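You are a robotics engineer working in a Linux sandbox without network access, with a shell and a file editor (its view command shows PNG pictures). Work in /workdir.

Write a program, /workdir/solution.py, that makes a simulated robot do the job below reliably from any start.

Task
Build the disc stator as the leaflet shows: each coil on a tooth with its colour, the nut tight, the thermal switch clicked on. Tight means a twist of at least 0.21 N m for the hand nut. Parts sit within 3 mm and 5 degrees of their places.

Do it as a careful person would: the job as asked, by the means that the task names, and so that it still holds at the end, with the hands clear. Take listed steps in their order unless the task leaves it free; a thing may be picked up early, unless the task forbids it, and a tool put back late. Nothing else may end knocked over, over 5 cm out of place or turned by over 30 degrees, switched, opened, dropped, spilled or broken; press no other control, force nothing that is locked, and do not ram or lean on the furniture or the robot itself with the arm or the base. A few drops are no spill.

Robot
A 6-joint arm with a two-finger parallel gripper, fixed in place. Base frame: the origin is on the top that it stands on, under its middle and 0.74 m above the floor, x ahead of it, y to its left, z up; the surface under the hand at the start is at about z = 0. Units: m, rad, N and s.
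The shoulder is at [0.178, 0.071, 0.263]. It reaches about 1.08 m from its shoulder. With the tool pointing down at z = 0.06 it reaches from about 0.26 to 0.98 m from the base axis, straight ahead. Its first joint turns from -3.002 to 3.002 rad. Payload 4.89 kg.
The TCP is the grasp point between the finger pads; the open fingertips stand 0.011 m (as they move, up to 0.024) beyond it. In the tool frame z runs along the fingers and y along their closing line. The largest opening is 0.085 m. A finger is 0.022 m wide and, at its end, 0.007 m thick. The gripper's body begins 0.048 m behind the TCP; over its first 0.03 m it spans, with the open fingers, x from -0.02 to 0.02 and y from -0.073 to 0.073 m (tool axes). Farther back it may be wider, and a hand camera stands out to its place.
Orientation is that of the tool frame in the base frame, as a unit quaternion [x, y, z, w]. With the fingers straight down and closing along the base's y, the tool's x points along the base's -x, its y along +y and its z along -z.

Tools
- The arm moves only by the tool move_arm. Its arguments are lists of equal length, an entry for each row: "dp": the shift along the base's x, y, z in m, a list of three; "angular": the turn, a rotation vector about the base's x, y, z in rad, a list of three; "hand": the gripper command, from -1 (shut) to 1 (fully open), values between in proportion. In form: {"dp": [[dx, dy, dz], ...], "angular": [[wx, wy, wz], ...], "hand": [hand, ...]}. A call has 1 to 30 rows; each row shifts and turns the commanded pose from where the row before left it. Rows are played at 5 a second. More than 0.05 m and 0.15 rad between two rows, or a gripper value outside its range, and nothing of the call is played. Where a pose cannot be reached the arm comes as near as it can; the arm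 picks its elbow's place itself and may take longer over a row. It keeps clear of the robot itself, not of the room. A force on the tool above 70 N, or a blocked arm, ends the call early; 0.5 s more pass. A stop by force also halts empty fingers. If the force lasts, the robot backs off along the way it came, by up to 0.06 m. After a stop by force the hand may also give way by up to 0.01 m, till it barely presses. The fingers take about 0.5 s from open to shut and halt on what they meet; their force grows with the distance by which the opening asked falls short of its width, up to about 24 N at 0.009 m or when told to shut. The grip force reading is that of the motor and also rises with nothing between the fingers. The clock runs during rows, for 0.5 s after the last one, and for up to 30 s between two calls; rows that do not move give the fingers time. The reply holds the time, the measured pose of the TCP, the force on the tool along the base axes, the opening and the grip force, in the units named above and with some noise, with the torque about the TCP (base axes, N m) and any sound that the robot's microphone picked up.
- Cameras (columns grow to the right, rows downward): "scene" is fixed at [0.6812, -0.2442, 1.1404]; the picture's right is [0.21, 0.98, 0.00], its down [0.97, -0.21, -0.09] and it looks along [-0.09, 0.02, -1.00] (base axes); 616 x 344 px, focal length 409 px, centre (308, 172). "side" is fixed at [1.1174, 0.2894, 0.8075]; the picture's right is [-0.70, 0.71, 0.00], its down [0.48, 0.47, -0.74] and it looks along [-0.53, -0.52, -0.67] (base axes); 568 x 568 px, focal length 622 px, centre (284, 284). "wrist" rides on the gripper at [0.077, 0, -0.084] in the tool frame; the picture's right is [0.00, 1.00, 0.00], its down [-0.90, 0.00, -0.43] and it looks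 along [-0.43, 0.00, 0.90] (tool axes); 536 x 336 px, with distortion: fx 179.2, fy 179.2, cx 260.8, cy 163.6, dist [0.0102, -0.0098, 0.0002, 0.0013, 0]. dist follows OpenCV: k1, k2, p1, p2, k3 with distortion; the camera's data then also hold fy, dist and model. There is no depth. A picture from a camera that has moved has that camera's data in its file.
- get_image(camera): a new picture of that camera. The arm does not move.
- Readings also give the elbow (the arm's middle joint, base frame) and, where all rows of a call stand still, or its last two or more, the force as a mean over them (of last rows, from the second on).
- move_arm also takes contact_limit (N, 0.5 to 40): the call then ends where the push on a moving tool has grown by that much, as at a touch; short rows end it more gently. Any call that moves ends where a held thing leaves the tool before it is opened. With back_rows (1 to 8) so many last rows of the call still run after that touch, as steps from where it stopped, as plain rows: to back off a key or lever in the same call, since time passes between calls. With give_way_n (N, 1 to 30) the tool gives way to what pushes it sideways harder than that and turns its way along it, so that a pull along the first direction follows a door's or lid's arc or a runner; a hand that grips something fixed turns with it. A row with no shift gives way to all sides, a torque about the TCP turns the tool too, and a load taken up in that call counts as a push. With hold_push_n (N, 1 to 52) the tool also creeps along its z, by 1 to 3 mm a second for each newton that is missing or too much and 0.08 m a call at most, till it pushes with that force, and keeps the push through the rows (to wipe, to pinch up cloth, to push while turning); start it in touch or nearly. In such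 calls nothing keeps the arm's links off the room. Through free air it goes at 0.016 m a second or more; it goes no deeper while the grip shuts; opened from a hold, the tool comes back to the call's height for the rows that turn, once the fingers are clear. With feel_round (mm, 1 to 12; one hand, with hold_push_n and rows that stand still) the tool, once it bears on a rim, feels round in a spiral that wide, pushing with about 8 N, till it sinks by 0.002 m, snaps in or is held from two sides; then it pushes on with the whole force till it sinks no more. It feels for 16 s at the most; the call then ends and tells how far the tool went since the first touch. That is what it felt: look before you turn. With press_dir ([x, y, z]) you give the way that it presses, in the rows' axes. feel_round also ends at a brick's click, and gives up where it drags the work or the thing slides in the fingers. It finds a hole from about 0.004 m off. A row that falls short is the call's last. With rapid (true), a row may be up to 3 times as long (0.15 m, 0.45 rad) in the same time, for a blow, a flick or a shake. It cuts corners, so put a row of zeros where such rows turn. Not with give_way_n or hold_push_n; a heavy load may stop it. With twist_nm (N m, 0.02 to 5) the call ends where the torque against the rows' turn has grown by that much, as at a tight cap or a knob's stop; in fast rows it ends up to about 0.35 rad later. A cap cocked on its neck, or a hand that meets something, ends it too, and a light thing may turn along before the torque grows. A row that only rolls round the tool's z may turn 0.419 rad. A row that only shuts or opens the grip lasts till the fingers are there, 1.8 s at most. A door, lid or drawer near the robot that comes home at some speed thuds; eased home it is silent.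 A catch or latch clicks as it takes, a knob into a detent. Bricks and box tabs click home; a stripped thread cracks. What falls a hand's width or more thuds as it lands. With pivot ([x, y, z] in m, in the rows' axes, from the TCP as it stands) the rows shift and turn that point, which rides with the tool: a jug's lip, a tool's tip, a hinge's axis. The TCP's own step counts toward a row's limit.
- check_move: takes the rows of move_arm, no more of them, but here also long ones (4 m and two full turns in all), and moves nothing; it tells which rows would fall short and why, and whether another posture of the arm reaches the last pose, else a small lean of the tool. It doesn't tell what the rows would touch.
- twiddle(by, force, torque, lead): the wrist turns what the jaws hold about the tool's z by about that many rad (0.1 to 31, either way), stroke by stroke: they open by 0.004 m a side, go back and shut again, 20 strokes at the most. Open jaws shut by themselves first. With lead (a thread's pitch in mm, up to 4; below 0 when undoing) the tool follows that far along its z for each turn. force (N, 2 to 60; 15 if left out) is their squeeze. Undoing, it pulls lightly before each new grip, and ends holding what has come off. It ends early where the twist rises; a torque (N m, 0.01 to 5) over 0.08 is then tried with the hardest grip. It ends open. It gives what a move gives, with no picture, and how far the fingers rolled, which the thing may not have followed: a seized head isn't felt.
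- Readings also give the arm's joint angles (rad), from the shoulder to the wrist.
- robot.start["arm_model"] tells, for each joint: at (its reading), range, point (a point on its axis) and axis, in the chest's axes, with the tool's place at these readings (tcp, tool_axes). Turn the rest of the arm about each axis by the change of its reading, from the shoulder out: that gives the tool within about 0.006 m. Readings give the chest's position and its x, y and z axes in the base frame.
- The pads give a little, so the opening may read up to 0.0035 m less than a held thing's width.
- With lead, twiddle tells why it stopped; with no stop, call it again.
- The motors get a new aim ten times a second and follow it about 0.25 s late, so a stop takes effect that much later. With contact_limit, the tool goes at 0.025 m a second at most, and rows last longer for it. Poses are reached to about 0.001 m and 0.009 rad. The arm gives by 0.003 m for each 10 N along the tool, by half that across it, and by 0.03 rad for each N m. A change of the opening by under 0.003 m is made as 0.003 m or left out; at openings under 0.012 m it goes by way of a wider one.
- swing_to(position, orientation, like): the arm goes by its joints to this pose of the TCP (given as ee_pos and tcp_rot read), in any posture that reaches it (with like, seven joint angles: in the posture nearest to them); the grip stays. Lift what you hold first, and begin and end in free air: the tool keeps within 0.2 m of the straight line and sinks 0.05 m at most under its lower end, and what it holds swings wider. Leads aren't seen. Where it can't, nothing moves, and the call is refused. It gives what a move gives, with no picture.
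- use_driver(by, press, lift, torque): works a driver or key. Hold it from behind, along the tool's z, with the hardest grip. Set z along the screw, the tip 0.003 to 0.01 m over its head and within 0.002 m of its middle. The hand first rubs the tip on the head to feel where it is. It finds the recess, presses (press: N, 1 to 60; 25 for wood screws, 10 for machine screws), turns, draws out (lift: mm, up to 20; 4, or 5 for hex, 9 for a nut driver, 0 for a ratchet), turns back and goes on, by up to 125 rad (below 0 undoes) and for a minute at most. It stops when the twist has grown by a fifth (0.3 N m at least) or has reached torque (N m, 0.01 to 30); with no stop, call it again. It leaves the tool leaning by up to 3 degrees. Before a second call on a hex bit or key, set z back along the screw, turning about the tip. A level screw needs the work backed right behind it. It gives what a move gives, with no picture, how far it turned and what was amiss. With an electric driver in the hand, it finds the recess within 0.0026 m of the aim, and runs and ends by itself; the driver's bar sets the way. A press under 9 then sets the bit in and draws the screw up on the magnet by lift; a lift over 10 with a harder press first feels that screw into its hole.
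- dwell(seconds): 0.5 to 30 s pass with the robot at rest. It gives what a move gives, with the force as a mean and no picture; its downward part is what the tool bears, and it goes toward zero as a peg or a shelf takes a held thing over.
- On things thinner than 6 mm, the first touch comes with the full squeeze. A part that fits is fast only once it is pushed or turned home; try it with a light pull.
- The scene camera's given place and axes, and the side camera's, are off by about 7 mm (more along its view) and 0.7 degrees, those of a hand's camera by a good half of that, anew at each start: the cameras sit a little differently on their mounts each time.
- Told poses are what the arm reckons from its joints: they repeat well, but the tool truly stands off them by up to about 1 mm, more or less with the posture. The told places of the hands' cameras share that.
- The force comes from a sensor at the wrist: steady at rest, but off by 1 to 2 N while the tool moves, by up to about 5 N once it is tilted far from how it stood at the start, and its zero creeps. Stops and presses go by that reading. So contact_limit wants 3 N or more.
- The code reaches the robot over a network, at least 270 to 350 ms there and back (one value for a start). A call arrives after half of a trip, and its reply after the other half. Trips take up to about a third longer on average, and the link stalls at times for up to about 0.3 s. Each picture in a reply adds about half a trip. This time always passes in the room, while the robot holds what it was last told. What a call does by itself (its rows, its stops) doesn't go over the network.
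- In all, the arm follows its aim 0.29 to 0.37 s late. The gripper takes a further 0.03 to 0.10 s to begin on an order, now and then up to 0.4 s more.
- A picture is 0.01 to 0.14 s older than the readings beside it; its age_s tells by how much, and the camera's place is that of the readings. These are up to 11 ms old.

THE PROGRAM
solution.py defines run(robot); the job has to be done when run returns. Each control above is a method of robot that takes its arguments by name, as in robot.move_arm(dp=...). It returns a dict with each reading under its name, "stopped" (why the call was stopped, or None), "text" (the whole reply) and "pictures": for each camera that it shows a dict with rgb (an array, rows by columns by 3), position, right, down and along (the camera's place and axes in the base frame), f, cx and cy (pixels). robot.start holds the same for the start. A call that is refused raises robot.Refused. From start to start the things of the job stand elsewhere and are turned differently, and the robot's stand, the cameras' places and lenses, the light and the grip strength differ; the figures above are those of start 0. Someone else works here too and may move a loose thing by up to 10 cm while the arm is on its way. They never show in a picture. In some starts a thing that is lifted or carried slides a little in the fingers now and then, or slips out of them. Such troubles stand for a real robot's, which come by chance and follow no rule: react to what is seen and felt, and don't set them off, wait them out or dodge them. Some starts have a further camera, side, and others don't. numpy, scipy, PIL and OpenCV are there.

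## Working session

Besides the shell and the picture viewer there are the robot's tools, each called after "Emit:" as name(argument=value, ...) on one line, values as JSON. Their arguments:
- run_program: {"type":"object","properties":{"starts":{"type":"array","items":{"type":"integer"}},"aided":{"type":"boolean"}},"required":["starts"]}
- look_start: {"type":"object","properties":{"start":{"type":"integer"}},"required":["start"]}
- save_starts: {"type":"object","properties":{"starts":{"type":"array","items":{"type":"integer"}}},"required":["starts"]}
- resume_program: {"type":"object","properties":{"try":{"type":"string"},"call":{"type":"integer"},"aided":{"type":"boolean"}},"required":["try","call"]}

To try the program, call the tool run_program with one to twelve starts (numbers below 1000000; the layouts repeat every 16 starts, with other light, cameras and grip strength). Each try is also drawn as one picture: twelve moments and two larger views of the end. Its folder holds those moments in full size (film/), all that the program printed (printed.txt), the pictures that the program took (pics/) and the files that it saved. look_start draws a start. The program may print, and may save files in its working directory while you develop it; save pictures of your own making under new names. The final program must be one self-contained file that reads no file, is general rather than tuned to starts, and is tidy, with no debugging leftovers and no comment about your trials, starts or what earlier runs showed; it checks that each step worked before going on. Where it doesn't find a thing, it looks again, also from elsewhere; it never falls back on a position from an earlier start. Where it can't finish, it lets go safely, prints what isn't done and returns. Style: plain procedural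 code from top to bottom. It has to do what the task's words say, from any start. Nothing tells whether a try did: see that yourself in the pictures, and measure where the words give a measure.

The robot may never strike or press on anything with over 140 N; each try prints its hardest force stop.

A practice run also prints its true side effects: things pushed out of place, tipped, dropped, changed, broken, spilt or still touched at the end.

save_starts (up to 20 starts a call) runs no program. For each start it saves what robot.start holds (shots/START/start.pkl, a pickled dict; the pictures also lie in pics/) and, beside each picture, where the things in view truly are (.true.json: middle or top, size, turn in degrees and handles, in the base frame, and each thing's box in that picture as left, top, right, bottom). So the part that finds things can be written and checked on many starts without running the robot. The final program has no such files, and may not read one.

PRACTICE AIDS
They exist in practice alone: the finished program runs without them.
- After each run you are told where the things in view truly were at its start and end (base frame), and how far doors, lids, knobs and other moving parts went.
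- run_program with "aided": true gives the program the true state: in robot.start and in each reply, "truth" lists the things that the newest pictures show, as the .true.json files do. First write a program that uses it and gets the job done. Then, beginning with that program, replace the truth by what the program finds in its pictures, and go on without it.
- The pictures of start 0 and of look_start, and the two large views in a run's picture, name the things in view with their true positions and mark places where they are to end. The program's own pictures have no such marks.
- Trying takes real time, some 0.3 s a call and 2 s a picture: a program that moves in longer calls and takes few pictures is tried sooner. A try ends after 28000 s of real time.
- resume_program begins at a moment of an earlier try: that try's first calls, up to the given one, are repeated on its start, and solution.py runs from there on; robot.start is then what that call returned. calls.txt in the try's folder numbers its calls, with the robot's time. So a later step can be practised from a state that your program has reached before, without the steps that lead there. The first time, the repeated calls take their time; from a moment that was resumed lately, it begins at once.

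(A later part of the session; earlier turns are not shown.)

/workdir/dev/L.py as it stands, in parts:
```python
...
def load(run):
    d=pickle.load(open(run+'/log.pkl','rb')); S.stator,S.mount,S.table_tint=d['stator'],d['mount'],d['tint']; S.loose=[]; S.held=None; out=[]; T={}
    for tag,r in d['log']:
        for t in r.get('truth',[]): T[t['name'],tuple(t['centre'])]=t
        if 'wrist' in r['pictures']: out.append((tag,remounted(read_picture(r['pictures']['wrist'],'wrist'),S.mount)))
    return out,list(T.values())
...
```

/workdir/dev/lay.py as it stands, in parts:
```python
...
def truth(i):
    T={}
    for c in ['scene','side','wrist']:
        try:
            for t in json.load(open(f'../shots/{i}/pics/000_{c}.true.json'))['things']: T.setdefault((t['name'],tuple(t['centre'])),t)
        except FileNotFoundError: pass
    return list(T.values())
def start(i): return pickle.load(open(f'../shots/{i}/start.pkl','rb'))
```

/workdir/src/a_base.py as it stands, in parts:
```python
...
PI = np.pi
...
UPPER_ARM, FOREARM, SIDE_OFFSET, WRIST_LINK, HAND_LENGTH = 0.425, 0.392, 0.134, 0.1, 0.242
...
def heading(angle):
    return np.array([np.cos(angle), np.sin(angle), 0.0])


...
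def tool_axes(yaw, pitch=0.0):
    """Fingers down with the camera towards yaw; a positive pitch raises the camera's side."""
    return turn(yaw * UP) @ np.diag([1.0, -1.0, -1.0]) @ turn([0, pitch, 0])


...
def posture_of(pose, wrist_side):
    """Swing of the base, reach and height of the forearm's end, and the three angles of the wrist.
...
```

```bash
cd /workdir; cat src/b_move.py src/c_stator.py
```

```text
# ---------------------------------------------------------------- keeping clear

def hand_balls(opening):
    """Balls that cover the hand, in the tool frame: x, y, z, radius and the room wanted round each."""
    y, tip = opening / 2, tip_length(opening)
    finger = [(x, y + 0.004, tip - z, 0.005, 0.003) for x in (-0.006, 0.006) for z in (0.005, 0.016, 0.028)]
    finger += [(0, y + 0.016, tip - 0.052, 0.016, 0.008), (0, 0.022 + 0.7 * y, -0.06, 0.022, 0.012)]
    body = [(0, 0, -0.088, 0.04, 0.015), (0, 0, -0.13, 0.042, 0.015), (0, 0, -0.19, 0.045, 0.02),
            (-0.042, 0, -0.08, 0.024, 0.012), (-0.042, 0, -0.105, 0.024, 0.012), (0.082, 0, -0.097, 0.021, 0.015)]
    return np.array(finger + [(x, -y, *rest) for x, y, *rest in finger] + body)


def arm_balls(pose, posture):
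    """Balls that cover the wrist and the forearm, in the base frame."""
    swing, reach, height = posture[:3]
    stretch = np.hypot(reach, height)
    bend = np.arccos(np.clip((stretch ** 2 + UPPER_ARM ** 2 - FOREARM ** 2) / (2 * stretch * UPPER_ARM), -1, 1))
    rise = np.arctan2(height, reach) + bend
    elbow = SHOULDER + UPPER_ARM * (np.cos(rise) * heading(swing) + np.sin(rise) * UP)
    end = SHOULDER + reach * heading(swing) + height * UP
    points = [pose[0] - HAND_LENGTH * pose[1][:, 2], end + SIDE_OFFSET * heading(swing + PI / 2), end,
              0.75 * end + 0.25 * elbow, 0.5 * end + 0.5 * elbow]
    return np.array([(*point, 0.06, 0.03) for point in points])


def box_distance(points, half):
    beyond = np.abs(points) - half
    return np.linalg.norm(np.maximum(beyond, 0), axis=-1) + np.minimum(beyond.max(-1), 0)


def pillar_distance(points, pillars):
    """Distance to the nearest of some upright cylinders, each given as x, y, radius and top."""
    pillars = np.array(pillars)
    radial = np.linalg.norm(points[:, None, :2] - pillars[:, :2], axis=2)
    return box_distance(np.stack([radial, np.abs(points[:, 2:]) + 0 * radial], -1), pillars[:, 2:]).min(1)


def room_at(points, ignore=None):
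    """Distance from points to all that stands on the table; ignore is a loose part or the stator."""
    local = (points - S.stator[0]) @ S.stator[1]
    leaflet = (local[:, 0] + LEAFLET_GAP) * np.sin(LEAFLET_SLOPE) + local[:, 2] * np.cos(LEAFLET_SLOPE)
    distances = [np.maximum(leaflet, local[:, 2] - LEAFLET_TOP), local[:, 0] + WALL_GAP,
                 box_distance(points - STAND_MIDDLE, STAND_HALF)]
    pillars = [POST] + [(*part.pose[0][:2], spread_of(part.kind), 2 * part.pose[0][2])
                        for part in S.loose if part is not ignore]
    if ignore is not S.stator:
        distances.append(box_distance(local, [PLATE_HALF, PLATE_HALF, PLATE_TOP]))
        pillars += [(*S.stator[0][:2], radius, top) for radius, top in ((0.112, TAB_TOP), (0.09, 0.05), (0.016, 0.081))]
    return np.min(distances + [pillar_distance(points, pillars)], axis=0)


def spread_of(kind):
    """The radius of a part as seen from above."""
    return 0.031 if kind in COILS else 0.016 if kind == SWITCH else SIZES[kind][0] / 2


def strain(pose, opening, ignore=None, floor=0.0, load=None):
    """Zero for an easy pose, about one for each place where it comes to touch, infinite out of reach."""
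    posture = posture_of(pose)
    spare = reach_to_spare(posture)
    if spare < 0:
        return np.inf
    balls = hand_balls(opening) if load is None else np.vstack([hand_balls(opening), load])
    balls[:, :3] = pose[0] + balls[:, :3] @ pose[1].T
    balls = np.vstack([balls, arm_balls(pose, posture)])
    room = np.minimum(room_at(balls[:, :3], ignore), balls[:, 2] - floor) - balls[:, 3]
    return (np.maximum(1 - room / balls[:, 4], 0) ** 2).sum() + 0.1 * max(1 - spare / 0.03, 0) ** 2


def load_balls():
    """Balls round the foot of the held part, in the tool frame."""
    if S.held is None:
        return None
    position, axes = S.held.pose
    radius, depth = spread_of(S.held.kind), SIZES[S.held.kind][2] / 2
    foot = position - depth * here()[1][2]
    level = here()[1].T
    return np.array([(*(foot + level @ (radius * heading(a))), 0.0, 0.008) for a in np.arange(8) * PI / 4])


# ---------------------------------------------------------------- moving

def here():
    return np.array(S.now["ee_pos"]), Rotation.from_quat(S.now["tcp_rot"]).as_matrix()


def note(reply):
    """Keeps the readings of a reply, and notices when the held part has left the fingers."""
    S.now = reply
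    if S.held is not None and reply["opening"] < S.held.width - 0.008:
        kind, S.held = S.held.kind, None
        raise Setback(f"the {kind} slipped out of the fingers")
    return reply


def play(shifts, turns, **options):
    """Plays rows with the present grip; returns why they ended early, or None."""
    command = float(np.clip(2 * S.opening / FULL_OPENING - 1, -1, 1))
    for first in range(0, len(shifts), 30):
        rows = slice(first, first + 30)
        reply = note(S.robot.move_arm(dp=np.array(shifts[rows]).tolist(), angular=np.array(turns[rows]).tolist(),
                                      hand=[command] * len(shifts[rows]), **options))
        if reply["stopped"] or "out of reach" in reply["text"]:
            return reply["stopped"] or "out of reach"
    return None


def rows_through(poses, step=0.048, angle=0.145):
    shifts, turns = [], []
    for a, b in zip([here()] + poses, poses):
        shift, rotation = b[0] - a[0], turn_between(a[1], b[1])
        count = int(max(np.linalg.norm(shift) / step, np.linalg.norm(rotation) / angle)) + 1
        shifts += [shift / count] * count
        turns += [rotation / count] * count
    return shifts, turns


def glide(*poses):
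    trouble = play(*rows_through(list(poses)))
    if trouble:
        raise Setback(f"the arm stopped on its way: {trouble}")


def settle(pose):
    """Moves straight to a pose close by and takes out what error is left."""
    for _ in range(2):
        if np.linalg.norm(here()[0] - pose[0]) > 0.0006 or np.linalg.norm(turn_between(here()[1], pose[1])) > 0.01:
            glide(pose)


def feel_to(pose, force=6):
    """Moves slowly straight to a pose; true if it met something on the way."""
    return play(*rows_through([pose], step=0.004), contact_limit=force) is not None


def set_opening(opening):
    S.opening = opening
    play([STILL], [STILL])


def route(goal):
    """The lowest clear way to a pose: straight up, round the base, and straight down."""
    start = here()
    first, last = posture_of(start), posture_of(goal)
    count = int(max(np.abs(last - first) / [0.07, 0.04, 1, 0.1, 0.1, 0.1])) + 1
    line = [pose_of(first + (last - first) * share) for share in np.linspace(0, 1, count + 1)]
    slope = np.linspace(start[0][2], goal[0][2], count + 1)
    opening, load, options = max(S.now["opening"], S.opening), load_balls(), []
    for height in np.arange(slope.min(), 0.46, 0.015):
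        way = [(np.array([*p[:2], max(z, height)]), axes) for (p, axes), z in zip(line, slope)]
        worst = max(strain(pose, opening, floor=CLUTTER_TOP, load=load) for pose in way)
        options.append((min(worst, 1e6) + 0.5 * height, way))
        if worst < 0.15:
            break
    return min(options, key=lambda option: option[0])[1] + [goal] if options else line


def travel(goal):
    glide(*route(goal))


def within_reach(*poses):
    """Asks the robot whether it can travel to the first pose and go on straight through the others."""
    way = route(poses[0])
    shifts, turns = rows_through(way[:-1:len(way) // 16 + 1] + way[-2:] + list(poses[1:]), step=2.0, angle=2.0)
    return not S.robot.check_move(dp=np.array(shifts).tolist(), angular=np.array(turns).tolist(),
                                  hand=[1.0] * len(shifts)).get("would fall short")


def effort(pose):
    """A small cost for the way from the present pose."""
    return 0.01 * np.abs(posture_of(pose) - posture_of(here()))[[0, 3, 4, 5]].sum()


# ---------------------------------------------------------------- looking

def take_picture(camera="wrist"):
    picture = read_picture(S.robot.get_image(camera=camera)["pictures"][camera], camera)
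    return remounted(picture, S.mount) if camera == "wrist" else picture


def viewpoint(target, distance, yaw, pitch):
    """The tool pose that shows the target a little above the middle of the wrist picture."""
    axes, angle = tool_axes(yaw, pitch), 0.2 - CAMERA_TILT
    return target - axes @ (CAMERA_PLACE + distance * np.array([np.sin(angle), 0, np.cos(angle)])), axes


def look_at(target, distance, yaw=None, pitch=0.0):
    """Takes a wrist picture of a point, from an easy pose as near to the given yaw and pitch as may be."""
    options = []
    for heading_tried in (yaw or 0.0) + np.arange(16) * PI / 8:
        for pitch_tried in pitch + np.array([0, -0.25, 0.25, 0.5]):
            pose = viewpoint(target, distance, heading_tried, pitch_tried)
            wish = effort(pose) if yaw is None else 0.5 * (1 - np.cos(heading_tried - yaw))
            cost = strain(pose, FULL_OPENING, floor=CLUTTER_TOP) + wish + 0.2 * abs(pitch_tried - pitch)
            options.append((cost, pose))
    for cost, pose in sorted(options, key=lambda option: option[0])[:8]:
        if cost < np.inf and within_reach(pose):
            travel(pose)
            break
    return take_picture()


# ---------------------------------------------------------------- the stator

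def on_stator(x, y, z):
    return S.stator[0] + S.stator[1] @ [x, y, z]


def dot_places(centre, yaw):
    return np.array([[centre[0], centre[1], TOOTH_TOP] + DOT_RING * heading(yaw + angle) for angle in TOOTH_ANGLES])


def spot_stator(picture):
    """Score and pose of the best ring of nine coloured dots; the holder lies in the gap that faces a plate's edge."""
    step = 0.0025
    points = square(0.9, step) + [0.3, -0.1, TOOTH_TOP]
    pixels = project(picture, points)
    rgb = sample(picture.rgb, pixels)
    colour = rgb / (np.abs(cv2.blur(rgb, (41, 41))) + 4)
    colour = np.linalg.norm(colour - colour.mean(2, keepdims=True), axis=2) * in_view(picture, pixels)
    colour = np.minimum(colour, 0.5)
    patch = square(0.08, step)
    disc = np.float32(np.linalg.norm(patch, axis=2) < 0.08)
    mean, mean_square = (cv2.filter2D(image, -1, disc / disc.sum()) for image in (colour, colour ** 2))
    spread = np.sqrt(np.maximum(mean_square - mean ** 2, 0) + 0.02 ** 2) * np.sqrt(disc.sum())
    rings = []
    for phase in np.arange(10) * 2 * PI / 90:
        gaps = np.linalg.norm(patch[:, :, None, :2] - dot_places(STILL, phase)[:, :2], axis=3).min(2)
        template = np.exp(-(gaps / DOT_RADIUS) ** 4)
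        template = np.float32((template - (template * disc).sum() / disc.sum()) * disc)
        scores = cv2.filter2D(colour, -1, template / np.linalg.norm(template)) / spread
        rings.append((scores.max(), points.reshape(-1, 3)[scores.argmax()] * [1, 1, 0], phase))
    score, centre, phase = max(rings, key=lambda ring: ring[0])

    def plate_contrast(yaw):
        rim = np.vstack([np.linspace([1, -1, 0], [1, 1, 0], 21) @ turn((yaw + k * PI / 2) * UP).T for k in range(4)])
        inside, outside = (sample(picture.rgb, project(picture, centre + PLATE_TOP * UP + half * rim))[:, 1]
                           for half in (PLATE_HALF - 0.008, PLATE_HALF + 0.008))
        return np.mean((outside - inside) / (np.abs(outside + inside) + 8))

    return score, (centre, turn(max(phase + np.arange(9) * 2 * PI / 9, key=plate_contrast) * UP))


def dot_pixel(picture, place):
    """Where the middle of the coloured dot near a place shows in the picture, or None."""
    patch = square(0.011, 0.0005)
    for _ in range(4):
        pixels = project(picture, place + patch)
        colour = np.ptp(sample(picture.rgb, pixels), axis=2)
        low, high = np.percentile(colour, [25, 92])
        if high - low < 10 or not in_view(picture, pixels).all():
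            return None
        weight = np.clip(2 * (colour - low) / (high - low) - 0.5, 0, 1) * (np.linalg.norm(patch, axis=2) < 0.011)
        place = place + np.average(patch.reshape(-1, 3), axis=0, weights=weight.ravel())
    radius = 0.0005 * np.sqrt(weight.sum() / PI)
    return project(picture, place) if abs(radius - DOT_RADIUS) < 0.0015 else None


def calibrate(pictures):
    """Fits the stator's pose and the wrist camera's mount to the dots; returns the share of dots that agree."""
    guess = np.array([*S.stator[0][:2], bearing(S.stator[1][:, 0]), 0, 0, 0, 0, 0, 0])

    def misses(values):
        shown = np.array([project(remounted(picture, values[3:]), dot_places(values, values[2]))
                          for picture in pictures])
        return np.concatenate([np.nan_to_num(shown - found).ravel(), values[3:] / 0.03])

    for _ in range(3):
        found = np.full((len(pictures), 9, 2), np.nan)
        for view, picture in enumerate(pictures):
            for tooth, place in enumerate(dot_places(guess, guess[2])):
                pixel = dot_pixel(remounted(picture, guess[3:]), place)
                if pixel is not None:
                    found[view, tooth] = pixel
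        guess = least_squares(misses, guess, loss="soft_l1", f_scale=0.5).x
    S.stator, S.mount = (np.array([*guess[:2], 0]), turn(guess[2] * UP)), guess[3:]
    errors = np.linalg.norm(misses(guess)[:-6].reshape(found.shape), axis=2)
    return np.mean((errors < 1) & ~np.isnan(found[..., 0]))


def tints_at(pictures, points):
    """The median tint of each group of points, over the pictures that show them."""
    tints = []
    for picture in pictures:
        pixels = project(picture, points)
        tints.append(np.where(in_view(picture, pixels)[..., None], tint(sample(picture.rgb, pixels)), np.nan))
    return np.nanmedian(np.concatenate(tints, axis=1), axis=1)


def find_stator():
    """Finds the stator, sets the wrist camera right on its dots, and reads the colour of each tooth."""
    for attempt in range(6):
        S.mount = np.zeros(6)
        score, pose = max((spot_stator(take_picture(camera)) for camera in ("scene", "wrist")), key=lambda s: s[0])
        if score < 0.55:
            posture = posture_of((np.array([*here()[0][:2], 0.42]), here()[1]))
            glide(pose_of(posture), pose_of(posture + [0.3 * (attempt + 1) * (-1) ** attempt, 0, 0, 0, 0, 0]))
            continue
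        S.stator = pose
        score, pose = spot_stator(look_at(on_stator(0, 0, TOOTH_TOP), 0.3))
        if score < 0.55:
            continue
        S.stator = pose
        outwards = bearing(pose[0] - SHOULDER)
        pictures = [look_at(on_stator(0, 0, TOOTH_TOP), distance, outwards + yaw, pitch) for distance, yaw, pitch in
                    ((0.26, 1.0, 0.0), (0.17, 1.8, 0.1), (0.2, 2.6, -0.15), (0.16, 3.4, 0.2), (0.24, 4.2, 0.3),
                     (0.18, 5.0, 0.0))]
        if calibrate(pictures) < 0.6:
            continue
        pictures = [remounted(picture, S.mount) for picture in pictures]
        ring = np.array([[on_stator(*0.17 * heading(angle)) for angle in np.linspace(-2, 2, 60)]])
        S.table_tint = tints_at(pictures, ring)[0]
        dots = dot_places(S.stator[0], bearing(S.stator[1][:, 0]))[:, None] + square(0.002, 0.002).reshape(-1, 3)
        S.colours = [max(COILS, key=lambda coil: np.dot(dot, TINTS[coil]) / np.linalg.norm(TINTS[coil]))
                     for dot in tints_at(pictures, dots) - S.table_tint]
        if all(S.colours.count(coil) == 3 for coil in COILS):
            return
    raise Unfinished("the stator was not found")
```

```bash
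cd /workdir; cat src/d_parts.py; cat src/z_x.py; cat dev/L.py; cat dev/t2.py
```

```text
# ---------------------------------------------------------------- seeing the parts

def edges(points, normals, contrast):
    """Rows of point, normal and the colour weights that fall by about one across the edge, along the normal."""
    return np.hstack([points, normals, np.tile(contrast, (len(points), 1))])


def circle(radius, height, contrast, count=32):
    normals = np.array([heading(angle) for angle in np.arange(count) * 2 * PI / count])
    return edges(radius * normals + height * UP, normals, contrast)


def polygon(corners, offset, contrast):
    """The sides of a counter-clockwise polygon round the origin, moved outwards by an offset."""
    sides = []
    for a, b in zip(corners, np.roll(corners, -1, axis=0)):
        normal = np.cross(b - a, UP) / np.linalg.norm(b - a)
        sides.append(edges(np.linspace(a, b, 12)[1:-1] + offset * normal, np.tile(normal, (10, 1)), contrast))
    return np.vstack(sides)


def outline(kind, axes, sight):
    """The edges of a part's upper face, about its middle, when it lies with these axes and is seen along sight."""
    top, contrast = SIZES[kind][2] / 2, np.array(CONTRASTS[kind])
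    if kind in COILS:
        hole = np.array([[x, side * (0.0133 + x * np.tan(PI / 9)), top]
                         for x, side in ((-0.0146, 1), (-0.0146, -1), (0.0146, -1), (0.0146, 1))])
        rows = np.vstack([polygon(hole, 0.0074, contrast), polygon(hole, 0.0, -contrast)])
    elif kind == BOARD:
        rings = [circle(radius, 0.003 - top, contrast * side, 12)
                 for radius, side in ((0.0288, -1), (0.0326, 1), (0.0368, -1), (0.0406, 1))]
        rows = np.vstack([circle(0.0448, 0.003 - top, -contrast - 0.25, 64)] + rings)
    elif kind == SWITCH:
        order = np.roll([0, 1, 2], 2 - np.argmax(np.abs(axes[2])))
        x, y, top = np.array(SIZES[kind])[order] / 2
        axes = axes[:, order] * ([1, 1, 1] if axes[2, order[2]] > 0 else [1, -1, -1])
        rows = polygon(np.array([[-x, y, top], [-x, -y, top], [x, -y, top], [x, y, top]]), 0.0, contrast)
        facing = rows[:, 3:6] @ axes.T @ sight < -0.1 * np.linalg.norm(sight)
        rows = np.vstack([rows, rows[facing] * [1, 1, -1, 1, 1, 1, 0.5, 0.5, 0.5]])
    else:
        hole = -contrast / 2 - 0.5 if kind == NUT else [-0.8, -0.8, -0.8]
        rows = np.vstack([circle(SIZES[kind][0] / 2 - 0.0005, top, contrast), circle(0.0052, top, hole, 16)])
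    return np.hstack([rows[:, :3] @ axes.T, rows[:, 3:6] @ axes.T, rows[:, 6:]])


def is_table(tints):
    return (np.abs(tints[..., 1] - tints[..., 0]) < 0.07) & (np.abs(tints.sum(-1)) < 0.12)


def balanced(picture):
    """The picture with its colours scaled so that the bare table is about (1, 1, 1)."""
    rgb = picture.rgb / np.float32(np.exp([S.table_tint[0], 0, S.table_tint[1]]))
    tints = tint(cv2.GaussianBlur(rgb, (0, 0), 1.2))
    green = rgb[:picture.rows, :, 1]
    table = green[is_table(tints[:picture.rows]) & (green > np.median(green) / 2)]
    level = np.median(table) if table.size > 2000 else np.percentile(green, 85)
    return SimpleNamespace(**{**vars(picture), "rgb": rgb / np.float32(level), "tints": tints})


def table_share(picture, points):
    """The share of some points at which the picture shows bare table."""
    pixels = project(picture, points)
    return np.mean(is_table(sample(picture.tints, pixels)) & in_view(picture, pixels))


def search(picture, kind, pose, half, most=1):
    """Likely poses of a part within a square round a pose, at its height and with any turn about the upright."""
    sight = pose[0] - picture.position
    step = max(0.001, 0.9 * np.linalg.norm(sight) / picture.focal[0])
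    reach = int((spread_of(kind) + 0.01) / step) + 3
    level = np.median(outline(kind, pose[1], sight)[:, 2])
    grid = square(half + reach * step, step) + pose[0]
    plan = cv2.GaussianBlur(sample(picture.rgb, project(picture, grid + level * UP)), (0, 0), 0.6)
    yaws = np.arange(30) * PI / 15 if kind in COILS else np.arange(12) * PI / 12 if kind == SWITCH else [0.0]
    scores = []
    for yaw in yaws:
        rows = outline(kind, turn(yaw * UP) @ pose[1], sight)
        flat = rows[:, :2] + (level - rows[:, 2:3]) * sight[:2] / sight[2]
        template = np.zeros((2 * reach + 1, 2 * reach + 1, 3), np.float32)
        for side in (-1, 1):
            x, y = np.rint(flat / step + 1.1 * side * rows[:, 3:5]).clip(-reach, reach).astype(int).T + reach
            np.add.at(template, (y, x), -side * rows[:, 6:] / len(rows))
        scores.append(cv2.matchTemplate(plan, template, cv2.TM_CCORR))
    best, which = np.max(scores, axis=0), np.argmax(scores, axis=0)
    peaks = np.argwhere((best == cv2.dilate(best, np.ones((reach // 2, reach // 2)))) & (best > 0.15))
    peaks = sorted(peaks, key=lambda peak: -best[tuple(peak)])[:most]
    return [(grid[y + reach, x + reach], turn(yaws[which[y, x]] * UP) @ pose[1]) for y, x in peaks]


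def refine(picture, kind, pose, freedom, frame=np.eye(3)):
    """Fits a part's outline to the picture's edges; returns the pose and the share of the outline that is there.

    freedom tells how far the part may be shifted along, and turned about, the axes of the frame.
    """
    rows = outline(kind, pose[1], pose[0] - picture.position)
    freedom, offsets = np.array(freedom), np.arange(-16, 17) / 4

    def moved(values):
        return pose[0] + frame @ (values * freedom)[:3], turn(frame @ (values * freedom)[3:])

    def shown(values, outwards=0.0):
        position, rotation = moved(values)
        return project(picture, position + (rows[:, :3] + outwards * rows[:, 3:6]) @ rotation.T)

    def misses(values):
        return np.append(((shown(values) - found) * normals).sum(1) * strong, 0.3 * values)

    values = np.zeros(6)
    for nearness in (4.0, 2.5, 1.5):
        pixels = shown(values)
        normals = shown(values, 0.0005) - pixels
        normals /= np.linalg.norm(normals, axis=1, keepdims=True) + 1e-9
        profile = sample(picture.rgb, pixels[:, None] + offsets[:, None] * normals[:, None])
        profile = (profile * rows[:, None, 6:]).sum(2)
        fall = profile[:, :-8] - profile[:, 8:]
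        peak = (fall * np.exp(-0.5 * (offsets[4:-4] / nearness) ** 2)).argmax(1)
        strength = fall[np.arange(len(rows)), peak]
        weight = np.maximum(fall - 0.6 * strength[:, None], 1e-9) * (np.abs(np.arange(25) - peak[:, None]) <= 5)
        found = pixels + normals * ((weight @ offsets[4:-4]) / weight.sum(1))[:, None]
        strong = strength > 0.2
        values = least_squares(misses, values, loss="soft_l1", f_scale=0.4, max_nfev=12).x
    position, rotation = moved(values)
    slack = 0.5 + 0.0003 * picture.focal[0] / np.linalg.norm(position - picture.position)
    there = strong & (np.abs(misses(values)[:-6]) < slack)
    return (position, rotation @ pose[1]), there.sum() / (40 if kind == SWITCH else len(rows))


def has_its_colour(picture, kind, pose):
    """Whether the face inside a part's outline has that part's tint."""
    rows = outline(kind, pose[1], -UP)[:32]
    pixels = project(picture, pose[0] + rows[:, :3] - 0.003 * rows[:, 3:6])
    seen, wanted = np.median(sample(picture.tints, pixels), axis=0), np.array(TINTS[kind])
    return np.linalg.norm(seen - wanted) < 0.04 + 0.55 * np.linalg.norm(wanted)


def resting_poses(kind, place):
    """The ways in which a part can lie on the table at a place."""
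    turns = (STILL, [PI / 2, 0, 0], [0, PI / 2, 0]) if kind == SWITCH else (STILL,)
    return [(np.array([*place[:2], np.abs(turn(way)[2]) @ SIZES[kind] / 2]), turn(way)) for way in turns]


def parts_in(picture, kind, place, half):
    """The parts of a kind that the picture shows on the table, within a square round a place; best first."""
    parts = []
    for rest in resting_poses(kind, place):
        for pose in search(picture, kind, rest, half, most=40):
            ring = pose[0] + circle(spread_of(kind) + 0.012, 0.0, STILL)[:, :3]
            if table_share(picture, ring) > 0.4 and has_its_colour(picture, kind, pose):
                pose, quality = refine(picture, kind, pose, ON_TABLE)
                sharpness = quality / np.sqrt(np.linalg.norm(pose[0] - picture.position))
                if quality > (0.8 if kind == SWITCH else 0.74 if kind in COILS else 0.5):
                    parts.append(SimpleNamespace(kind=kind, pose=pose, quality=quality, sharpness=sharpness))
    return sorted(parts, key=lambda part: -part.quality)


import pickle,re
def joints(c):
    st=np.hypot(c[1],c[2]); q3=np.arccos((st**2-0.425**2-0.392**2)/(2*0.425*0.392)); q2=np.arctan2(c[1],c[2])-np.arctan2(0.392*np.sin(q3),0.425+0.392*np.cos(q3))
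    return [c[0],q2,0,q3,q2+q3-c[3],c[4],c[5]]
def run(robot):
    np.set_printoptions(precision=3,suppress=True)
    S.robot, S.now, S.held, S.loose, S.opening = robot, robot.start, None, [], FULL_OPENING
    S.stator=(np.array([0.1307,-0.5343,0]),turn(PI/4*UP)); S.mount=np.zeros(6)
    def jgo(c):
        c0=posture_of(here(),np.sign(S.now['joint angles'][5])); glide(*[pose_of(c0+(np.array(c)-c0)*t) for t in np.linspace(0,1,15)[1:]]); print('at',S.now['joint angles'],np.array(joints(c)))
    jgo([-1.5,0.45,0.2,0,PI/2,0])
    def ask(*poses):
        sh,tu=rows_through(list(poses),2,2); return robot.check_move(dp=np.array(sh).tolist(),angular=np.array(tu).tolist(),hand=[1]*len(sh))['text']
    out=[]
    for v in (-0.06,0.0,0.08):
        for u in (0.18,0.25,0.32,0.4,0.48,0.52,0.54,0.56,0.58,0.6,0.62,0.66):
            sw=np.r_[-1.6,-1.8-0.02*np.arange(18),-2.2-0.05*np.arange(11)]
            t=ask(*[pose_of([a,u,v,0,PI/2-0.5,0]) for a in sw]); m=re.search(r'short: row (\d+)',t)
            out.append((u,v,sw[int(m.group(1))-1] if m else None))
        print(v,[(a,c if c is None else round(float(c),2)) for a,b,c in out[-12:]])
    pickle.dump(out,open('probe.pkl','wb'))
    jgo([-1.2,0.45,0.2,0,PI/2,0])
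    for c in ([-1.2,0.65,0.2,PI,-PI/2,0.3],):
        p,R=pose_of(c)
        try:
            S.now=robot.swing_to(position=p.tolist(),orientation=Rotation.from_matrix(R).as_quat().tolist(),like=[float(x) for x in joints(c)]); print(S.now['text'])
        except robot.Refused as e:
            print('refused',e); jgo([-1.2,0.5,0.15,0,0.45,0]); c=[-1.2,0.65,0.15,PI,-0.45,0]; p,R=pose_of(c)
            S.now=robot.swing_to(position=p.tolist(),orientation=Rotation.from_matrix(R).as_quat().tolist(),like=[float(x) for x in joints(c)]); print(S.now['text'])
    jgo([-1.4,0.62,0.1,PI,-PI/2,0.3]); take_picture('side')
import sys,pickle,time,glob; sys.path.insert(0,'../src')
def build(*names):
    src=''.join(open(f'/workdir/src/{n}.py').read() for n in names); g={'__name__':'sol'}; exec(compile(src,'sol','exec'),g); return g
G=build(*[f.split('/')[-1][:-3] for f in sorted(glob.glob('/workdir/src/[a-h]_*.py'))]); globals().update({k:v for k,v in G.items() if k!='__name__'})
np.set_printoptions(precision=3,suppress=True,linewidth=160)
RUNS=sorted(glob.glob('/workdir/runs/01[23]_*'))
def load(run):
    d=pickle.load(open(run+'/log.pkl','rb')); S.stator,S.mount,S.table_tint=d['stator'],d['mount'],d['tint']; S.loose=[]; S.held=None; out=[]; T={}
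    for tag,r in d['log']:
        for t in r.get('truth',[]): T[t['name'],tuple(t['centre'])]=t
        if 'wrist' in r['pictures']: out.append((tag,remounted(read_picture(r['pictures']['wrist'],'wrist'),S.mount)))
    return out,list(T.values())
def show(ims,cols,name='m',gain=1.0):
    ims=[np.clip(np.asarray(i,float)*gain,0,255).astype(np.uint8) for i in ims]; ims=[i if i.ndim==3 else np.dstack([i]*3) for i in ims]
    while len(ims)%cols: ims.append(ims[0]*0)
    cv2.imwrite(f'/workdir/tmp/{name}.png',np.vstack([np.hstack(ims[k:k+cols]) for k in range(0,len(ims),cols)])[:,:,::-1])
from L import *
from collections import defaultdict
st=defaultdict(list); fp=[]; miss=[]; t0=time.time(); n=0
for run in RUNS[int(sys.argv[1])::2]:
    P,T=load(run)
    for j,(tag,p) in enumerate(P):
        if tag=='cal': continue
        p=balanced(p); d=p.axes@[0,-0.2,1]; c=p.position-d*p.position[2]/d[2]; n+=1
        for k in SIZES:
            found=parts_in(p,k,c,0.3 if tag=='survey' else 0.1); hit=set()
            for f in found:
                t=min([t for t in T if t['name']==k],key=lambda t:apart(t['centre'],f.pose[0])); e=apart(t['centre'],f.pose[0])
                if e>0.012: fp.append((run[-7:],j,tag,k,f.pose[0],round(f.quality,2))); continue
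                if id(t) in hit: continue
                hit.add(id(t)); dy=0
                if k in COILS: dy=(np.degrees(bearing(f.pose[1][:,0]))-t['yaw']+180)%360-180
                if k==SWITCH: dy=(np.degrees(bearing(f.pose[1][:,0]))-t['yaw']+90)%180-90 if abs(f.pose[0][2]-0.0073)<1e-3 else 99
                if abs(dy)>8: print("YAW",run[-7:],j,k,project(p,f.pose[0]).round(),f.quality)
                st[tag,k].append((e*1000,abs(dy),f.quality))
            for t in T:
                if t['name']==k and id(t) not in hit and np.abs(np.array(t['centre'])-c)[:2].max()<(0.28 if tag=='survey' else 0.08):
                    u=project(p,np.array(t['centre']))
                    if 30<u[0]<506 and 30<u[1]<160: miss.append((run[-7:],j,tag,k,u.round()))
print((time.time()-t0)/n)
for k in sorted(st): a=np.array(st[k]); print(k,len(a),'med',np.median(a,0),'max',a.max(0)[:2],'minq',a[:,2].min().round(2))
print('FP',len(fp),*fp[:15],sep='\n'); print('miss',len(miss),*miss[:15],sep='\n')
```

View /workdir/start0/pics/000_side.png

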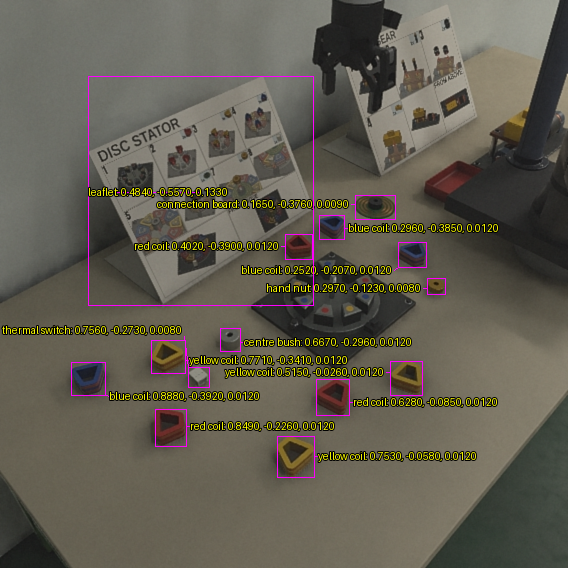

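```bash
cd /workdir; cat dev/lay.py; ls shots/13 shots/13/pics; python3 - <<'E'
import pickle,numpy as np
d=pickle.load(open('shots/13/start.pkl','rb'))
print(d['arm_model']); print(d['text'][:1500])
E
cat runs/015_start29/printed.txt | tail -30; ls runs/015_start29 runs/015_start29/film
```

```text
from ba import *
import json
def truth(i):
    T={}
    for c in ['scene','side','wrist']:
        try:
            for t in json.load(open(f'../shots/{i}/pics/000_{c}.true.json'))['things']: T.setdefault((t['name'],tuple(t['centre'])),t)
        except FileNotFoundError: pass
    return list(T.values())
def start(i): return pickle.load(open(f'../shots/{i}/start.pkl','rb'))
shots/13:
pics
start.pkl

shots/13/pics:
000_scene.json
000_scene.png
000_scene.true.json
000_side.json
000_side.png
000_side.true.json
000_wrist.json
000_wrist.png
000_wrist.true.json
{'at': [-1.56207, 0.24295, 0.0, 1.5598, 1.80275, 1.57045, -1.56224], 'range': [[-2.96706, 2.96706], [-1.65806, 1.95477], [0.0, 0.0], [0.03491, 2.86234], [-1.15192, 4.76475], [-2.96706, 2.96706], [-3.05433, 3.05433]], 'point': [[0.06, 0.0, 0.0], [0.198, 0.0012, 0.0], [0.198, 0.0012, 0.0], [0.0679, -0.1022, 0.4126], [0.0712, -0.4837, 0.3224], [0.1982, -0.4826, 0.3224], [0.1991, -0.5826, 0.2224]], 'axis': [[0.0, 0.0, 1.0], [1.0, 0.0087, 0.0], [0.0, 0.0, 0.0], [1.0, 0.0087, 0.0], [-1.0, -0.0087, 0.0], [-0.0087, 1.0, -0.0001], [0.0003, -0.0001, -1.0]], 'slides': [False, False, False, False, False, False, False], 'tcp': [0.1992, -0.5826, 0.0804], 'tool_axes': [[-1.0, -0.0002, -0.0003], [-0.0002, 1.0, -0.0001], [0.0003, -0.0001, -1.0]]}
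clock: 0.0
ee_pos: [0.1992, -0.5825, 0.3434]
tcp_rot: [0.0, 1.0, 0.0, 0.0]
force: [0.0, 0.0, 0.0]
moment: [0.0, 0.0, 0.0]
opening: 0.0852
finger_force: 0.0
joint angles: [-1.562, 0.243, 0.0, 1.56, 1.803, 1.571, -1.562]
elbow: [0.068, -0.102, 0.676]
chest position: [-0.0, -0.0001, 0.2631]
chest axes: [[1.0, 0.0, 0.0], [0.0, 1.0, 0.0], [0.0, 0.0, 1.0]]
at [-1.499, 0.279, 0.0, 1.855, 2.14, 1.573, 0.002] [-1.5    0.281  0.     1.85   2.131  1.571  0.   ]
-0.06 [(0.18, -1.86), (0.25, -1.92), (0.32, -2.04), (0.4, -2.1), (0.48, -2.2), (0.52, -2.65), (0.54, -2.65), (0.56, -2.65), (0.58, -2.65), (0.6, -2.65), (0.62, -2.65), (0.66, -2.65)]
0.0 [(0.18, -1.88), (0.25, -1.9), (0.32, -1.92), (0.4, -1.98), (0.48, -2.04), (0.52, -2.08), (0.54, -2.12), (0.56, -2.2), (0.58, -2.2), (0.6, -2.3), (0.62, -2.65), (0.66, -2.65)]
0.08 [(0.18, -1.94), (0.25, -1.88), (0.32, -2.02), (0.4, -1.92), (0.48, -1.96), (0.52, -1.98), (0.54, -2.0), (0.56, -2.02), (0.58, -2.04), (0.6, -2.08), (0.62, -2.12), (0.66, -2.25)]
at [-1.201, 0.281, 0.0, 1.852, 2.133, 1.569, 0.003] [-1.2    0.281  0.     1.85   2.131  1.571  0.   ]
clock: 41.9
ee_pos: [0.3843, -0.4638, 0.2206]
tcp_rot: [0.733, -0.681, -0.002, 0.002]
force: [0.1, 0.0, 0.6]
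moment: [0.0, 0.01, -0.01]
opening: 0.0851
finger_force: 0.1
joint angles: [-1.197, 0.283, 0.0, 1.848, 2.129, 1.576, -2.841]
elbow: [0.11, -0.1079, 0.6711]
chest position: [0.0001, -0.0, 0.2632]
chest axes: [[1.0, 0.0, 0.0], [0.0, 1.0, 0.0], [0.0, 0.0, 1.0]]
Traceback (most recent call last):
  File "solution.py", line 541, in run
    jgo([-1.4,0.62,0.1,PI,-PI/2,0.3]); take_picture('side')
    ~~~^^^^^^^^^^^^^^^^^^^^^^^^^^^^^^
  File "solution.py", line 521, in jgo
    c0=posture_of(here(),np.sign(S.now['joint angles'][5])); glide(*[pose_of(c0+(np.array(c)-c0)*t) for t in np.linspace(0,1,15)[1:]]); print('at',S.now['joint angles'],np.array(joints(c)))
                                                             ~~~~~^^^^^^^^^^^^^^^^^^^^^^^^^^^^^^^^^^^^^^^^^^^^^^^^^^^^^^^^^^^^^^^^^^^^
  File "solution.py", line 311, in glide
    raise Setback(f"the arm stopped on its way: {trouble}")
<run_path>.Setback: the arm stopped on its way: out of reach
runs/015_start29:
calls.txt
film
film.png
printed.txt
probe.pkl
solution.py

runs/015_start29/film:
00_15s.png
01_22s.png
02_22s.png
03_27s.png
04_27s.png
05_33s.png
06_33s.png
07_38s.png
08_38s.png
09_49s.png
10_49s.png
11_49s.png
```

```bash
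cd /workdir; python3 - <<'E'
import cv2,numpy as np
a=cv2.imread('shots/13/pics/000_scene.png'); b=cv2.imread('shots/7/pics/000_scene.png')
c=cv2.imread('shots/13/pics/000_side.png')
print(a.shape,b.shape,c.shape)
im=np.vstack([a,b]); c=cv2.resize(c,(688,688))
cv2.imwrite('tmp/m.png',np.clip(np.hstack([im,c])*1.4,0,255).astype(np.uint8))
E
cd dev; python3 - <<'E'
from lay import *
for i in range(16):
    T=truth(i)
    out=[]
    for t in T:
        c=np.array(t['centre']); r=np.hypot(c[0]-0.06,c[1]); a=np.arctan2(c[1],c[0]-0.06)
        if t['name'] in('leaflet',): continue
        if r<0.29 or r>0.9 or a<-1.6: out.append(f"{t['name'][:6]}({c[0]:.2f},{c[1]:.2f}) r{r:.2f} a{a:.2f} y{t['yaw']:.0f}")
    print(i,len(T),*out,sep=' | ')
E
```

```text
(344, 616, 3) (344, 616, 3) (568, 568, 3)
0 | 14 | blue c(0.89,-0.39) r0.92 a-0.44 y-116 | blue c(0.25,-0.21) r0.28 a-0.82 y-111 | hand n(0.30,-0.12) r0.27 a-0.48 y-142
1 | 14 | red co(0.97,-0.17) r0.92 a-0.18 y43 | hand n(0.16,-0.26) r0.27 a-1.20 y4
2 | 13 | red co(0.18,-0.25) r0.28 a-1.11 y9 | yellow(0.95,-0.46) r1.00 a-0.48 y-7 | blue c(0.24,-0.17) r0.25 a-0.74 y-6
3 | 13 | red co(0.92,-0.43) r0.96 a-0.46 y-147 | centre(0.99,-0.29) r0.97 a-0.31 y74
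4 | 13 | yellow(0.37,-0.90) r0.95 a-1.24 y80 | yellow(0.47,-0.94) r1.02 a-1.16 y2 | yellow(0.03,-0.44) r0.44 a-1.65 y52
5 | 14 | yellow(0.20,-0.12) r0.18 a-0.71 y20
6 | 14 | yellow(0.95,-0.23) r0.92 a-0.25 y-13 | blue c(0.29,-0.10) r0.25 a-0.41 y49 | hand n(0.17,-0.13) r0.17 a-0.90 y176
7 | 13 | red co(0.47,-0.82) r0.92 a-1.11 y-159 | yellow(-0.20,-0.38) r0.45 a-2.17 y89 | connec(-0.04,-0.44) r0.45 a-1.80 y-131 | hand n(-0.01,-0.26) r0.26 a-1.82 y-130
8 | 14 | yellow(0.93,-0.31) r0.92 a-0.34 y-30 | yellow(0.28,-0.05) r0.23 a-0.24 y-16 | centre(0.83,-0.52) r0.93 a-0.59 y-111
9 | 13
10 | 14 | blue c(0.95,-0.39) r0.97 a-0.41 y142
11 | 13 | blue c(0.26,-0.15) r0.25 a-0.64 y111 | red co(0.88,-0.46) r0.94 a-0.51 y169 | connec(0.16,-0.26) r0.28 a-1.21 y-70
12 | 13 | blue c(0.84,-0.45) r0.90 a-0.52 y-57 | yellow(0.95,-0.23) r0.92 a-0.25 y-137
13 | 14 | blue c(0.39,-0.85) r0.91 a-1.20 y157 | red co(0.23,-0.89) r0.91 a-1.38 y-51 | yellow(0.03,-0.42) r0.42 a-1.64 y-35 | blue c(-0.11,-0.33) r0.37 a-2.05 y153 | connec(-0.11,-0.51) r0.54 a-1.89 y144 | hand n(-0.20,-0.40) r0.48 a-2.15 y-165
14 | 14 | blue c(1.00,-0.19) r0.96 a-0.20 y48 | yellow(1.03,-0.27) r1.01 a-0.27 y-90
15 | 14 | red co(0.88,-0.43) r0.92 a-0.49 y-80 | blue c(0.30,-0.17) r0.29 a-0.61 y-34
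```

View /workdir/tmp/m.png

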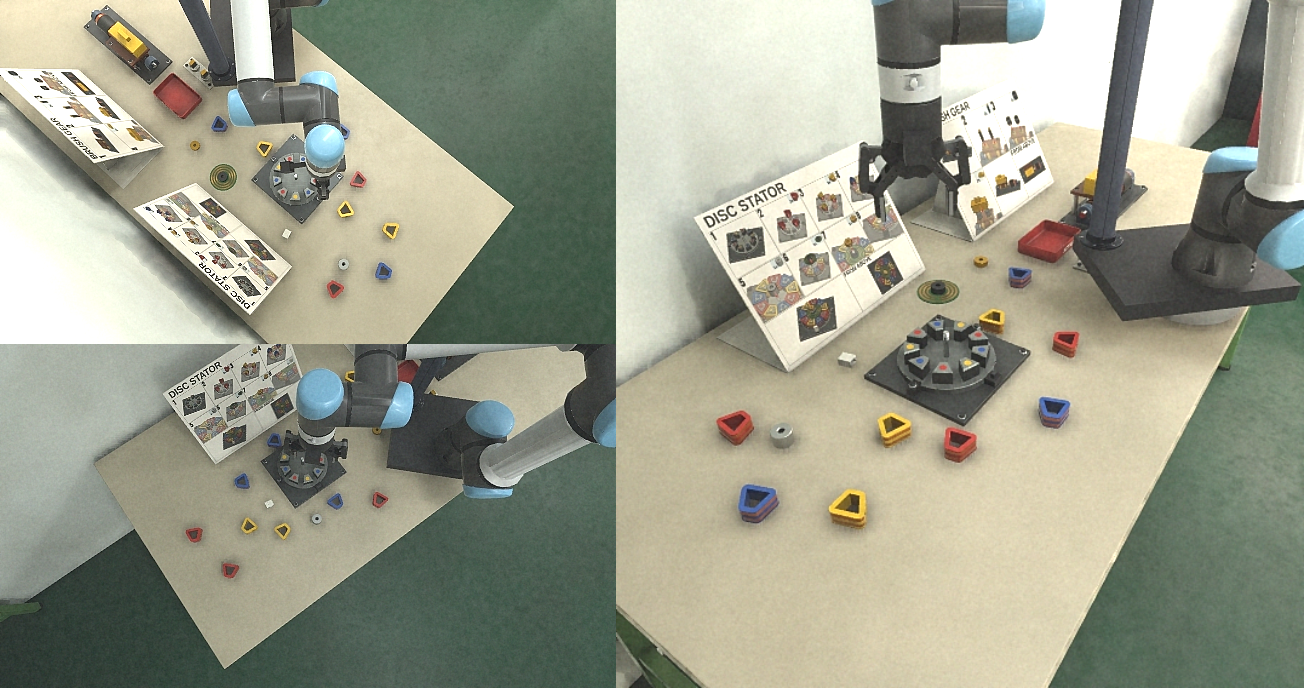

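```bash
cd /workdir/dev; cat > fit.py <<'E'
from L import *
out=pickle.load(open('../runs/015_start29/probe.pkl','rb'))
for u,v,sw in out:
    if sw is None: continue
    st=np.hypot(u,v); bend=np.arccos((st**2+UPPER_ARM**2-FOREARM**2)/(2*st*UPPER_ARM)); rise=np.arctan2(v,u)+bend
    e=UPPER_ARM*np.cos(rise); p=np.array([-0.087-0.06,-0.17,0]); s=sw+0.01
    a,l=p@heading(s),p@heading(s+PI/2)
    print(f"u{u} v{v} sw{sw:.2f} elbow {e:.3f} z {UPPER_ARM*np.sin(rise):.3f} post ahead {a:.3f} left {l:.3f}  d_elb {np.hypot(max(e-a,0),l):.3f}")
E
python3 fit.py
```

```text
u0.18 v-0.06 sw-1.86 elbow 0.281 z 0.319 post ahead 0.204 left -0.094  d_elb 0.122
u0.25 v-0.06 sw-1.92 elbow 0.266 z 0.332 post ahead 0.209 left -0.082  d_elb 0.100
u0.32 v-0.06 sw-2.04 elbow 0.269 z 0.329 post ahead 0.218 left -0.056  d_elb 0.077
u0.4 v-0.06 sw-2.10 elbow 0.285 z 0.315 post ahead 0.221 left -0.043  d_elb 0.078
u0.48 v-0.06 sw-2.20 elbow 0.308 z 0.292 post ahead 0.224 left -0.021  d_elb 0.087
u0.52 v-0.06 sw-2.65 elbow 0.321 z 0.278 post ahead 0.211 left 0.078  d_elb 0.136
u0.54 v-0.06 sw-2.65 elbow 0.328 z 0.270 post ahead 0.211 left 0.078  d_elb 0.141
u0.56 v-0.06 sw-2.65 elbow 0.335 z 0.261 post ahead 0.211 left 0.078  d_elb 0.147
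u0.58 v-0.06 sw-2.65 elbow 0.342 z 0.252 post ahead 0.211 left 0.078  d_elb 0.153
u0.6 v-0.06 sw-2.65 elbow 0.350 z 0.242 post ahead 0.211 left 0.078  d_elb 0.160
u0.62 v-0.06 sw-2.65 elbow 0.357 z 0.231 post ahead 0.211 left 0.078  d_elb 0.166
u0.66 v-0.06 sw-2.65 elbow 0.372 z 0.206 post ahead 0.211 left 0.078  d_elb 0.179
u0.18 v0.0 sw-1.88 elbow 0.165 z 0.392 post ahead 0.206 left -0.090  d_elb 0.090
u0.25 v0.0 sw-1.90 elbow 0.179 z 0.386 post ahead 0.208 left -0.086  d_elb 0.086
u0.32 v0.0 sw-1.92 elbow 0.202 z 0.374 post ahead 0.209 left -0.082  d_elb 0.082
u0.4 v0.0 sw-1.98 elbow 0.234 z 0.355 post ahead 0.214 left -0.069  d_elb 0.072
u0.48 v0.0 sw-2.04 elbow 0.268 z 0.330 post ahead 0.218 left -0.056  d_elb 0.076
u0.52 v0.0 sw-2.08 elbow 0.286 z 0.314 post ahead 0.220 left -0.048  d_elb 0.082
u0.54 v0.0 sw-2.12 elbow 0.295 z 0.306 post ahead 0.221 left -0.039  d_elb 0.083
u0.56 v0.0 sw-2.20 elbow 0.304 z 0.297 post ahead 0.224 left -0.021  d_elb 0.083
u0.58 v0.0 sw-2.20 elbow 0.313 z 0.287 post ahead 0.224 left -0.021  d_elb 0.092
u0.6 v0.0 sw-2.30 elbow 0.322 z 0.277 post ahead 0.225 left 0.001  d_elb 0.098
u0.62 v0.0 sw-2.65 elbow 0.332 z 0.266 post ahead 0.211 left 0.078  d_elb 0.144
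u0.66 v0.0 sw-2.65 elbow 0.350 z 0.240 post ahead 0.211 left 0.078  d_elb 0.160
u0.18 v0.08 sw-1.94 elbow -0.006 z 0.425 post ahead 0.211 left -0.078  d_elb 0.078
u0.25 v0.08 sw-1.88 elbow 0.057 z 0.421 post ahead 0.206 left -0.090  d_elb 0.090
u0.32 v0.08 sw-2.02 elbow 0.109 z 0.411 post ahead 0.216 left -0.061  d_elb 0.061
u0.4 v0.08 sw-1.92 elbow 0.163 z 0.392 post ahead 0.209 left -0.082  d_elb 0.082
u0.48 v0.08 sw-1.96 elbow 0.214 z 0.367 post ahead 0.212 left -0.074  d_elb 0.074
u0.52 v0.08 sw-1.98 elbow 0.238 z 0.352 post ahead 0.214 left -0.069  d_elb 0.073
u0.54 v0.08 sw-2.00 elbow 0.250 z 0.344 post ahead 0.215 left -0.065  d_elb 0.074
u0.56 v0.08 sw-2.02 elbow 0.262 z 0.335 post ahead 0.216 left -0.061  d_elb 0.076
u0.58 v0.08 sw-2.04 elbow 0.274 z 0.325 post ahead 0.218 left -0.056  d_elb 0.080
u0.6 v0.08 sw-2.08 elbow 0.286 z 0.314 post ahead 0.220 left -0.048  d_elb 0.082
u0.62 v0.08 sw-2.12 elbow 0.298 z 0.303 post ahead 0.221 left -0.039  d_elb 0.086
u0.66 v0.08 sw-2.25 elbow 0.322 z 0.278 post ahead 0.225 left -0.010  d_elb 0.098
```

```bash
cd /workdir/dev; cat > fit2.py <<'E'
from L import *
P=np.array([-0.087-0.06,-0.17,0])
def clear(c):
    s,u,v=c[:3]; st=np.hypot(u,v)
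    if st>0.81: return -1
    bend=np.arccos((st**2+UPPER_ARM**2-FOREARM**2)/(2*st*UPPER_ARM)); e=UPPER_ARM*np.cos(np.arctan2(v,u)+bend)
    a,l=P@heading(s),P@heading(s+PI/2)
    return np.hypot(max(e-a,0),l)
def q4(c):
    st=np.hypot(c[1],c[2]); q3=np.arccos((st**2-0.425**2-0.392**2)/(2*0.425*0.392)); q2=np.arctan2(c[1],c[2])-np.arctan2(0.392*np.sin(q3),0.425+0.392*np.cos(q3)); return q2+q3-c[3]
parts=[('nut13',(-0.201,-0.397),None),('blue13',(-0.114,-0.332),153),('board13',(-0.111,-0.509),None),('yel7',(-0.195,-0.375),89),('board7',(-0.042,-0.442),None),('nut7',(-0.006,-0.255),None),('yel13',(0.03,-0.42),-35),('yel4',(0.03,-0.44),52)]
for n,xy,yaw in parts:
    yaws=np.radians(np.arange(0,360,10)) if yaw is None else np.radians([yaw+90+a+b for a in (0,70,-70) for b in (0,180)])
    for side in (1,-1):
        row=[]
        for pitch in (0,15,25,35,45,50,55):
            best=(-1,0)
            for y in yaws:
                R=tool_axes(y,np.radians(pitch)); c=posture_of((np.array([*xy,0.012])-0.012*R[:,2],R),side)
                if -1.15<q4(c)<4.7 and c[1]>0.08: best=max(best,(clear(c),np.degrees(y)%360))
            row.append(f"{pitch}:{best[0]:.3f}@{best[1]:.0f}")
        print(n,side,*row)
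E
python3 fit2.py
```

```text
nut13 1 0:0.035@350 15:0.067@300 25:0.090@290 35:0.131@260 45:0.188@250 50:0.217@260 55:0.242@260
nut13 -1 0:0.086@290 15:0.128@30 25:0.153@0 35:0.177@340 45:0.202@330 50:0.216@320 55:0.229@310
blue13 1 0:0.030@353 15:0.072@313 25:0.110@243 35:0.202@243 45:0.141@313 50:0.152@313 55:0.168@173
blue13 -1 0:0.043@353 15:0.089@353 25:0.122@353 35:0.162@313 45:0.204@313 50:0.225@313 55:0.244@313
board13 1 0:0.035@130 15:0.068@150 25:0.092@150 35:0.118@170 45:0.152@190 50:0.170@200 55:0.189@200
board13 -1 0:0.112@130 15:0.156@90 25:0.176@130 35:0.197@140 45:0.214@150 50:0.217@160 55:0.229@160
yel7 1 0:0.041@359 15:0.074@289 25:0.098@289 35:0.146@249 45:0.210@249 50:0.238@249 55:0.261@249
yel7 -1 0:0.081@359 15:0.123@359 25:0.151@359 35:0.154@289 45:0.191@289 50:0.211@289 55:0.231@289
board7 1 0:0.042@350 15:0.074@160 25:0.099@170 35:0.131@200 45:0.176@210 50:0.198@210 55:0.218@210
board7 -1 0:0.081@130 15:0.131@110 25:0.164@110 35:0.193@130 45:0.217@150 50:0.232@150 55:0.241@160
nut7 1 0:0.017@350 15:0.094@210 25:0.155@200 35:0.184@190 45:0.250@200 50:0.269@200 55:0.285@200
nut7 -1 0:0.017@350 15:0.088@300 25:0.149@290 35:0.407@270 45:0.476@270 50:0.438@290 55:0.471@290
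yel13 1 0:0.070@345 15:0.104@165 25:0.127@165 35:0.157@235 45:0.205@235 50:0.224@235 55:0.205@165
yel13 -1 0:0.093@125 15:0.146@125 25:0.181@125 35:0.206@165 45:0.241@165 50:0.258@165 55:0.273@165
yel4 1 0:0.074@322 15:0.104@142 25:0.126@212 35:0.166@212 45:0.212@212 50:0.235@212 55:0.255@212
yel4 -1 0:0.103@212 15:0.153@142 25:0.188@142 35:0.221@142 45:0.167@212 50:0.179@212 55:0.192@212/workdir/dev/fit2.py:10: RuntimeWarning: invalid value encountered in arccos
  st=np.hypot(c[1],c[2]); q3=np.arccos((st**2-0.425**2-0.392**2)/(2*0.425*0.392)); q2=np.arctan2(c[1],c[2])-np.arctan2(0.392*np.sin(q3),0.425+0.392*np.cos(q3)); return q2+q3-c[3]
```

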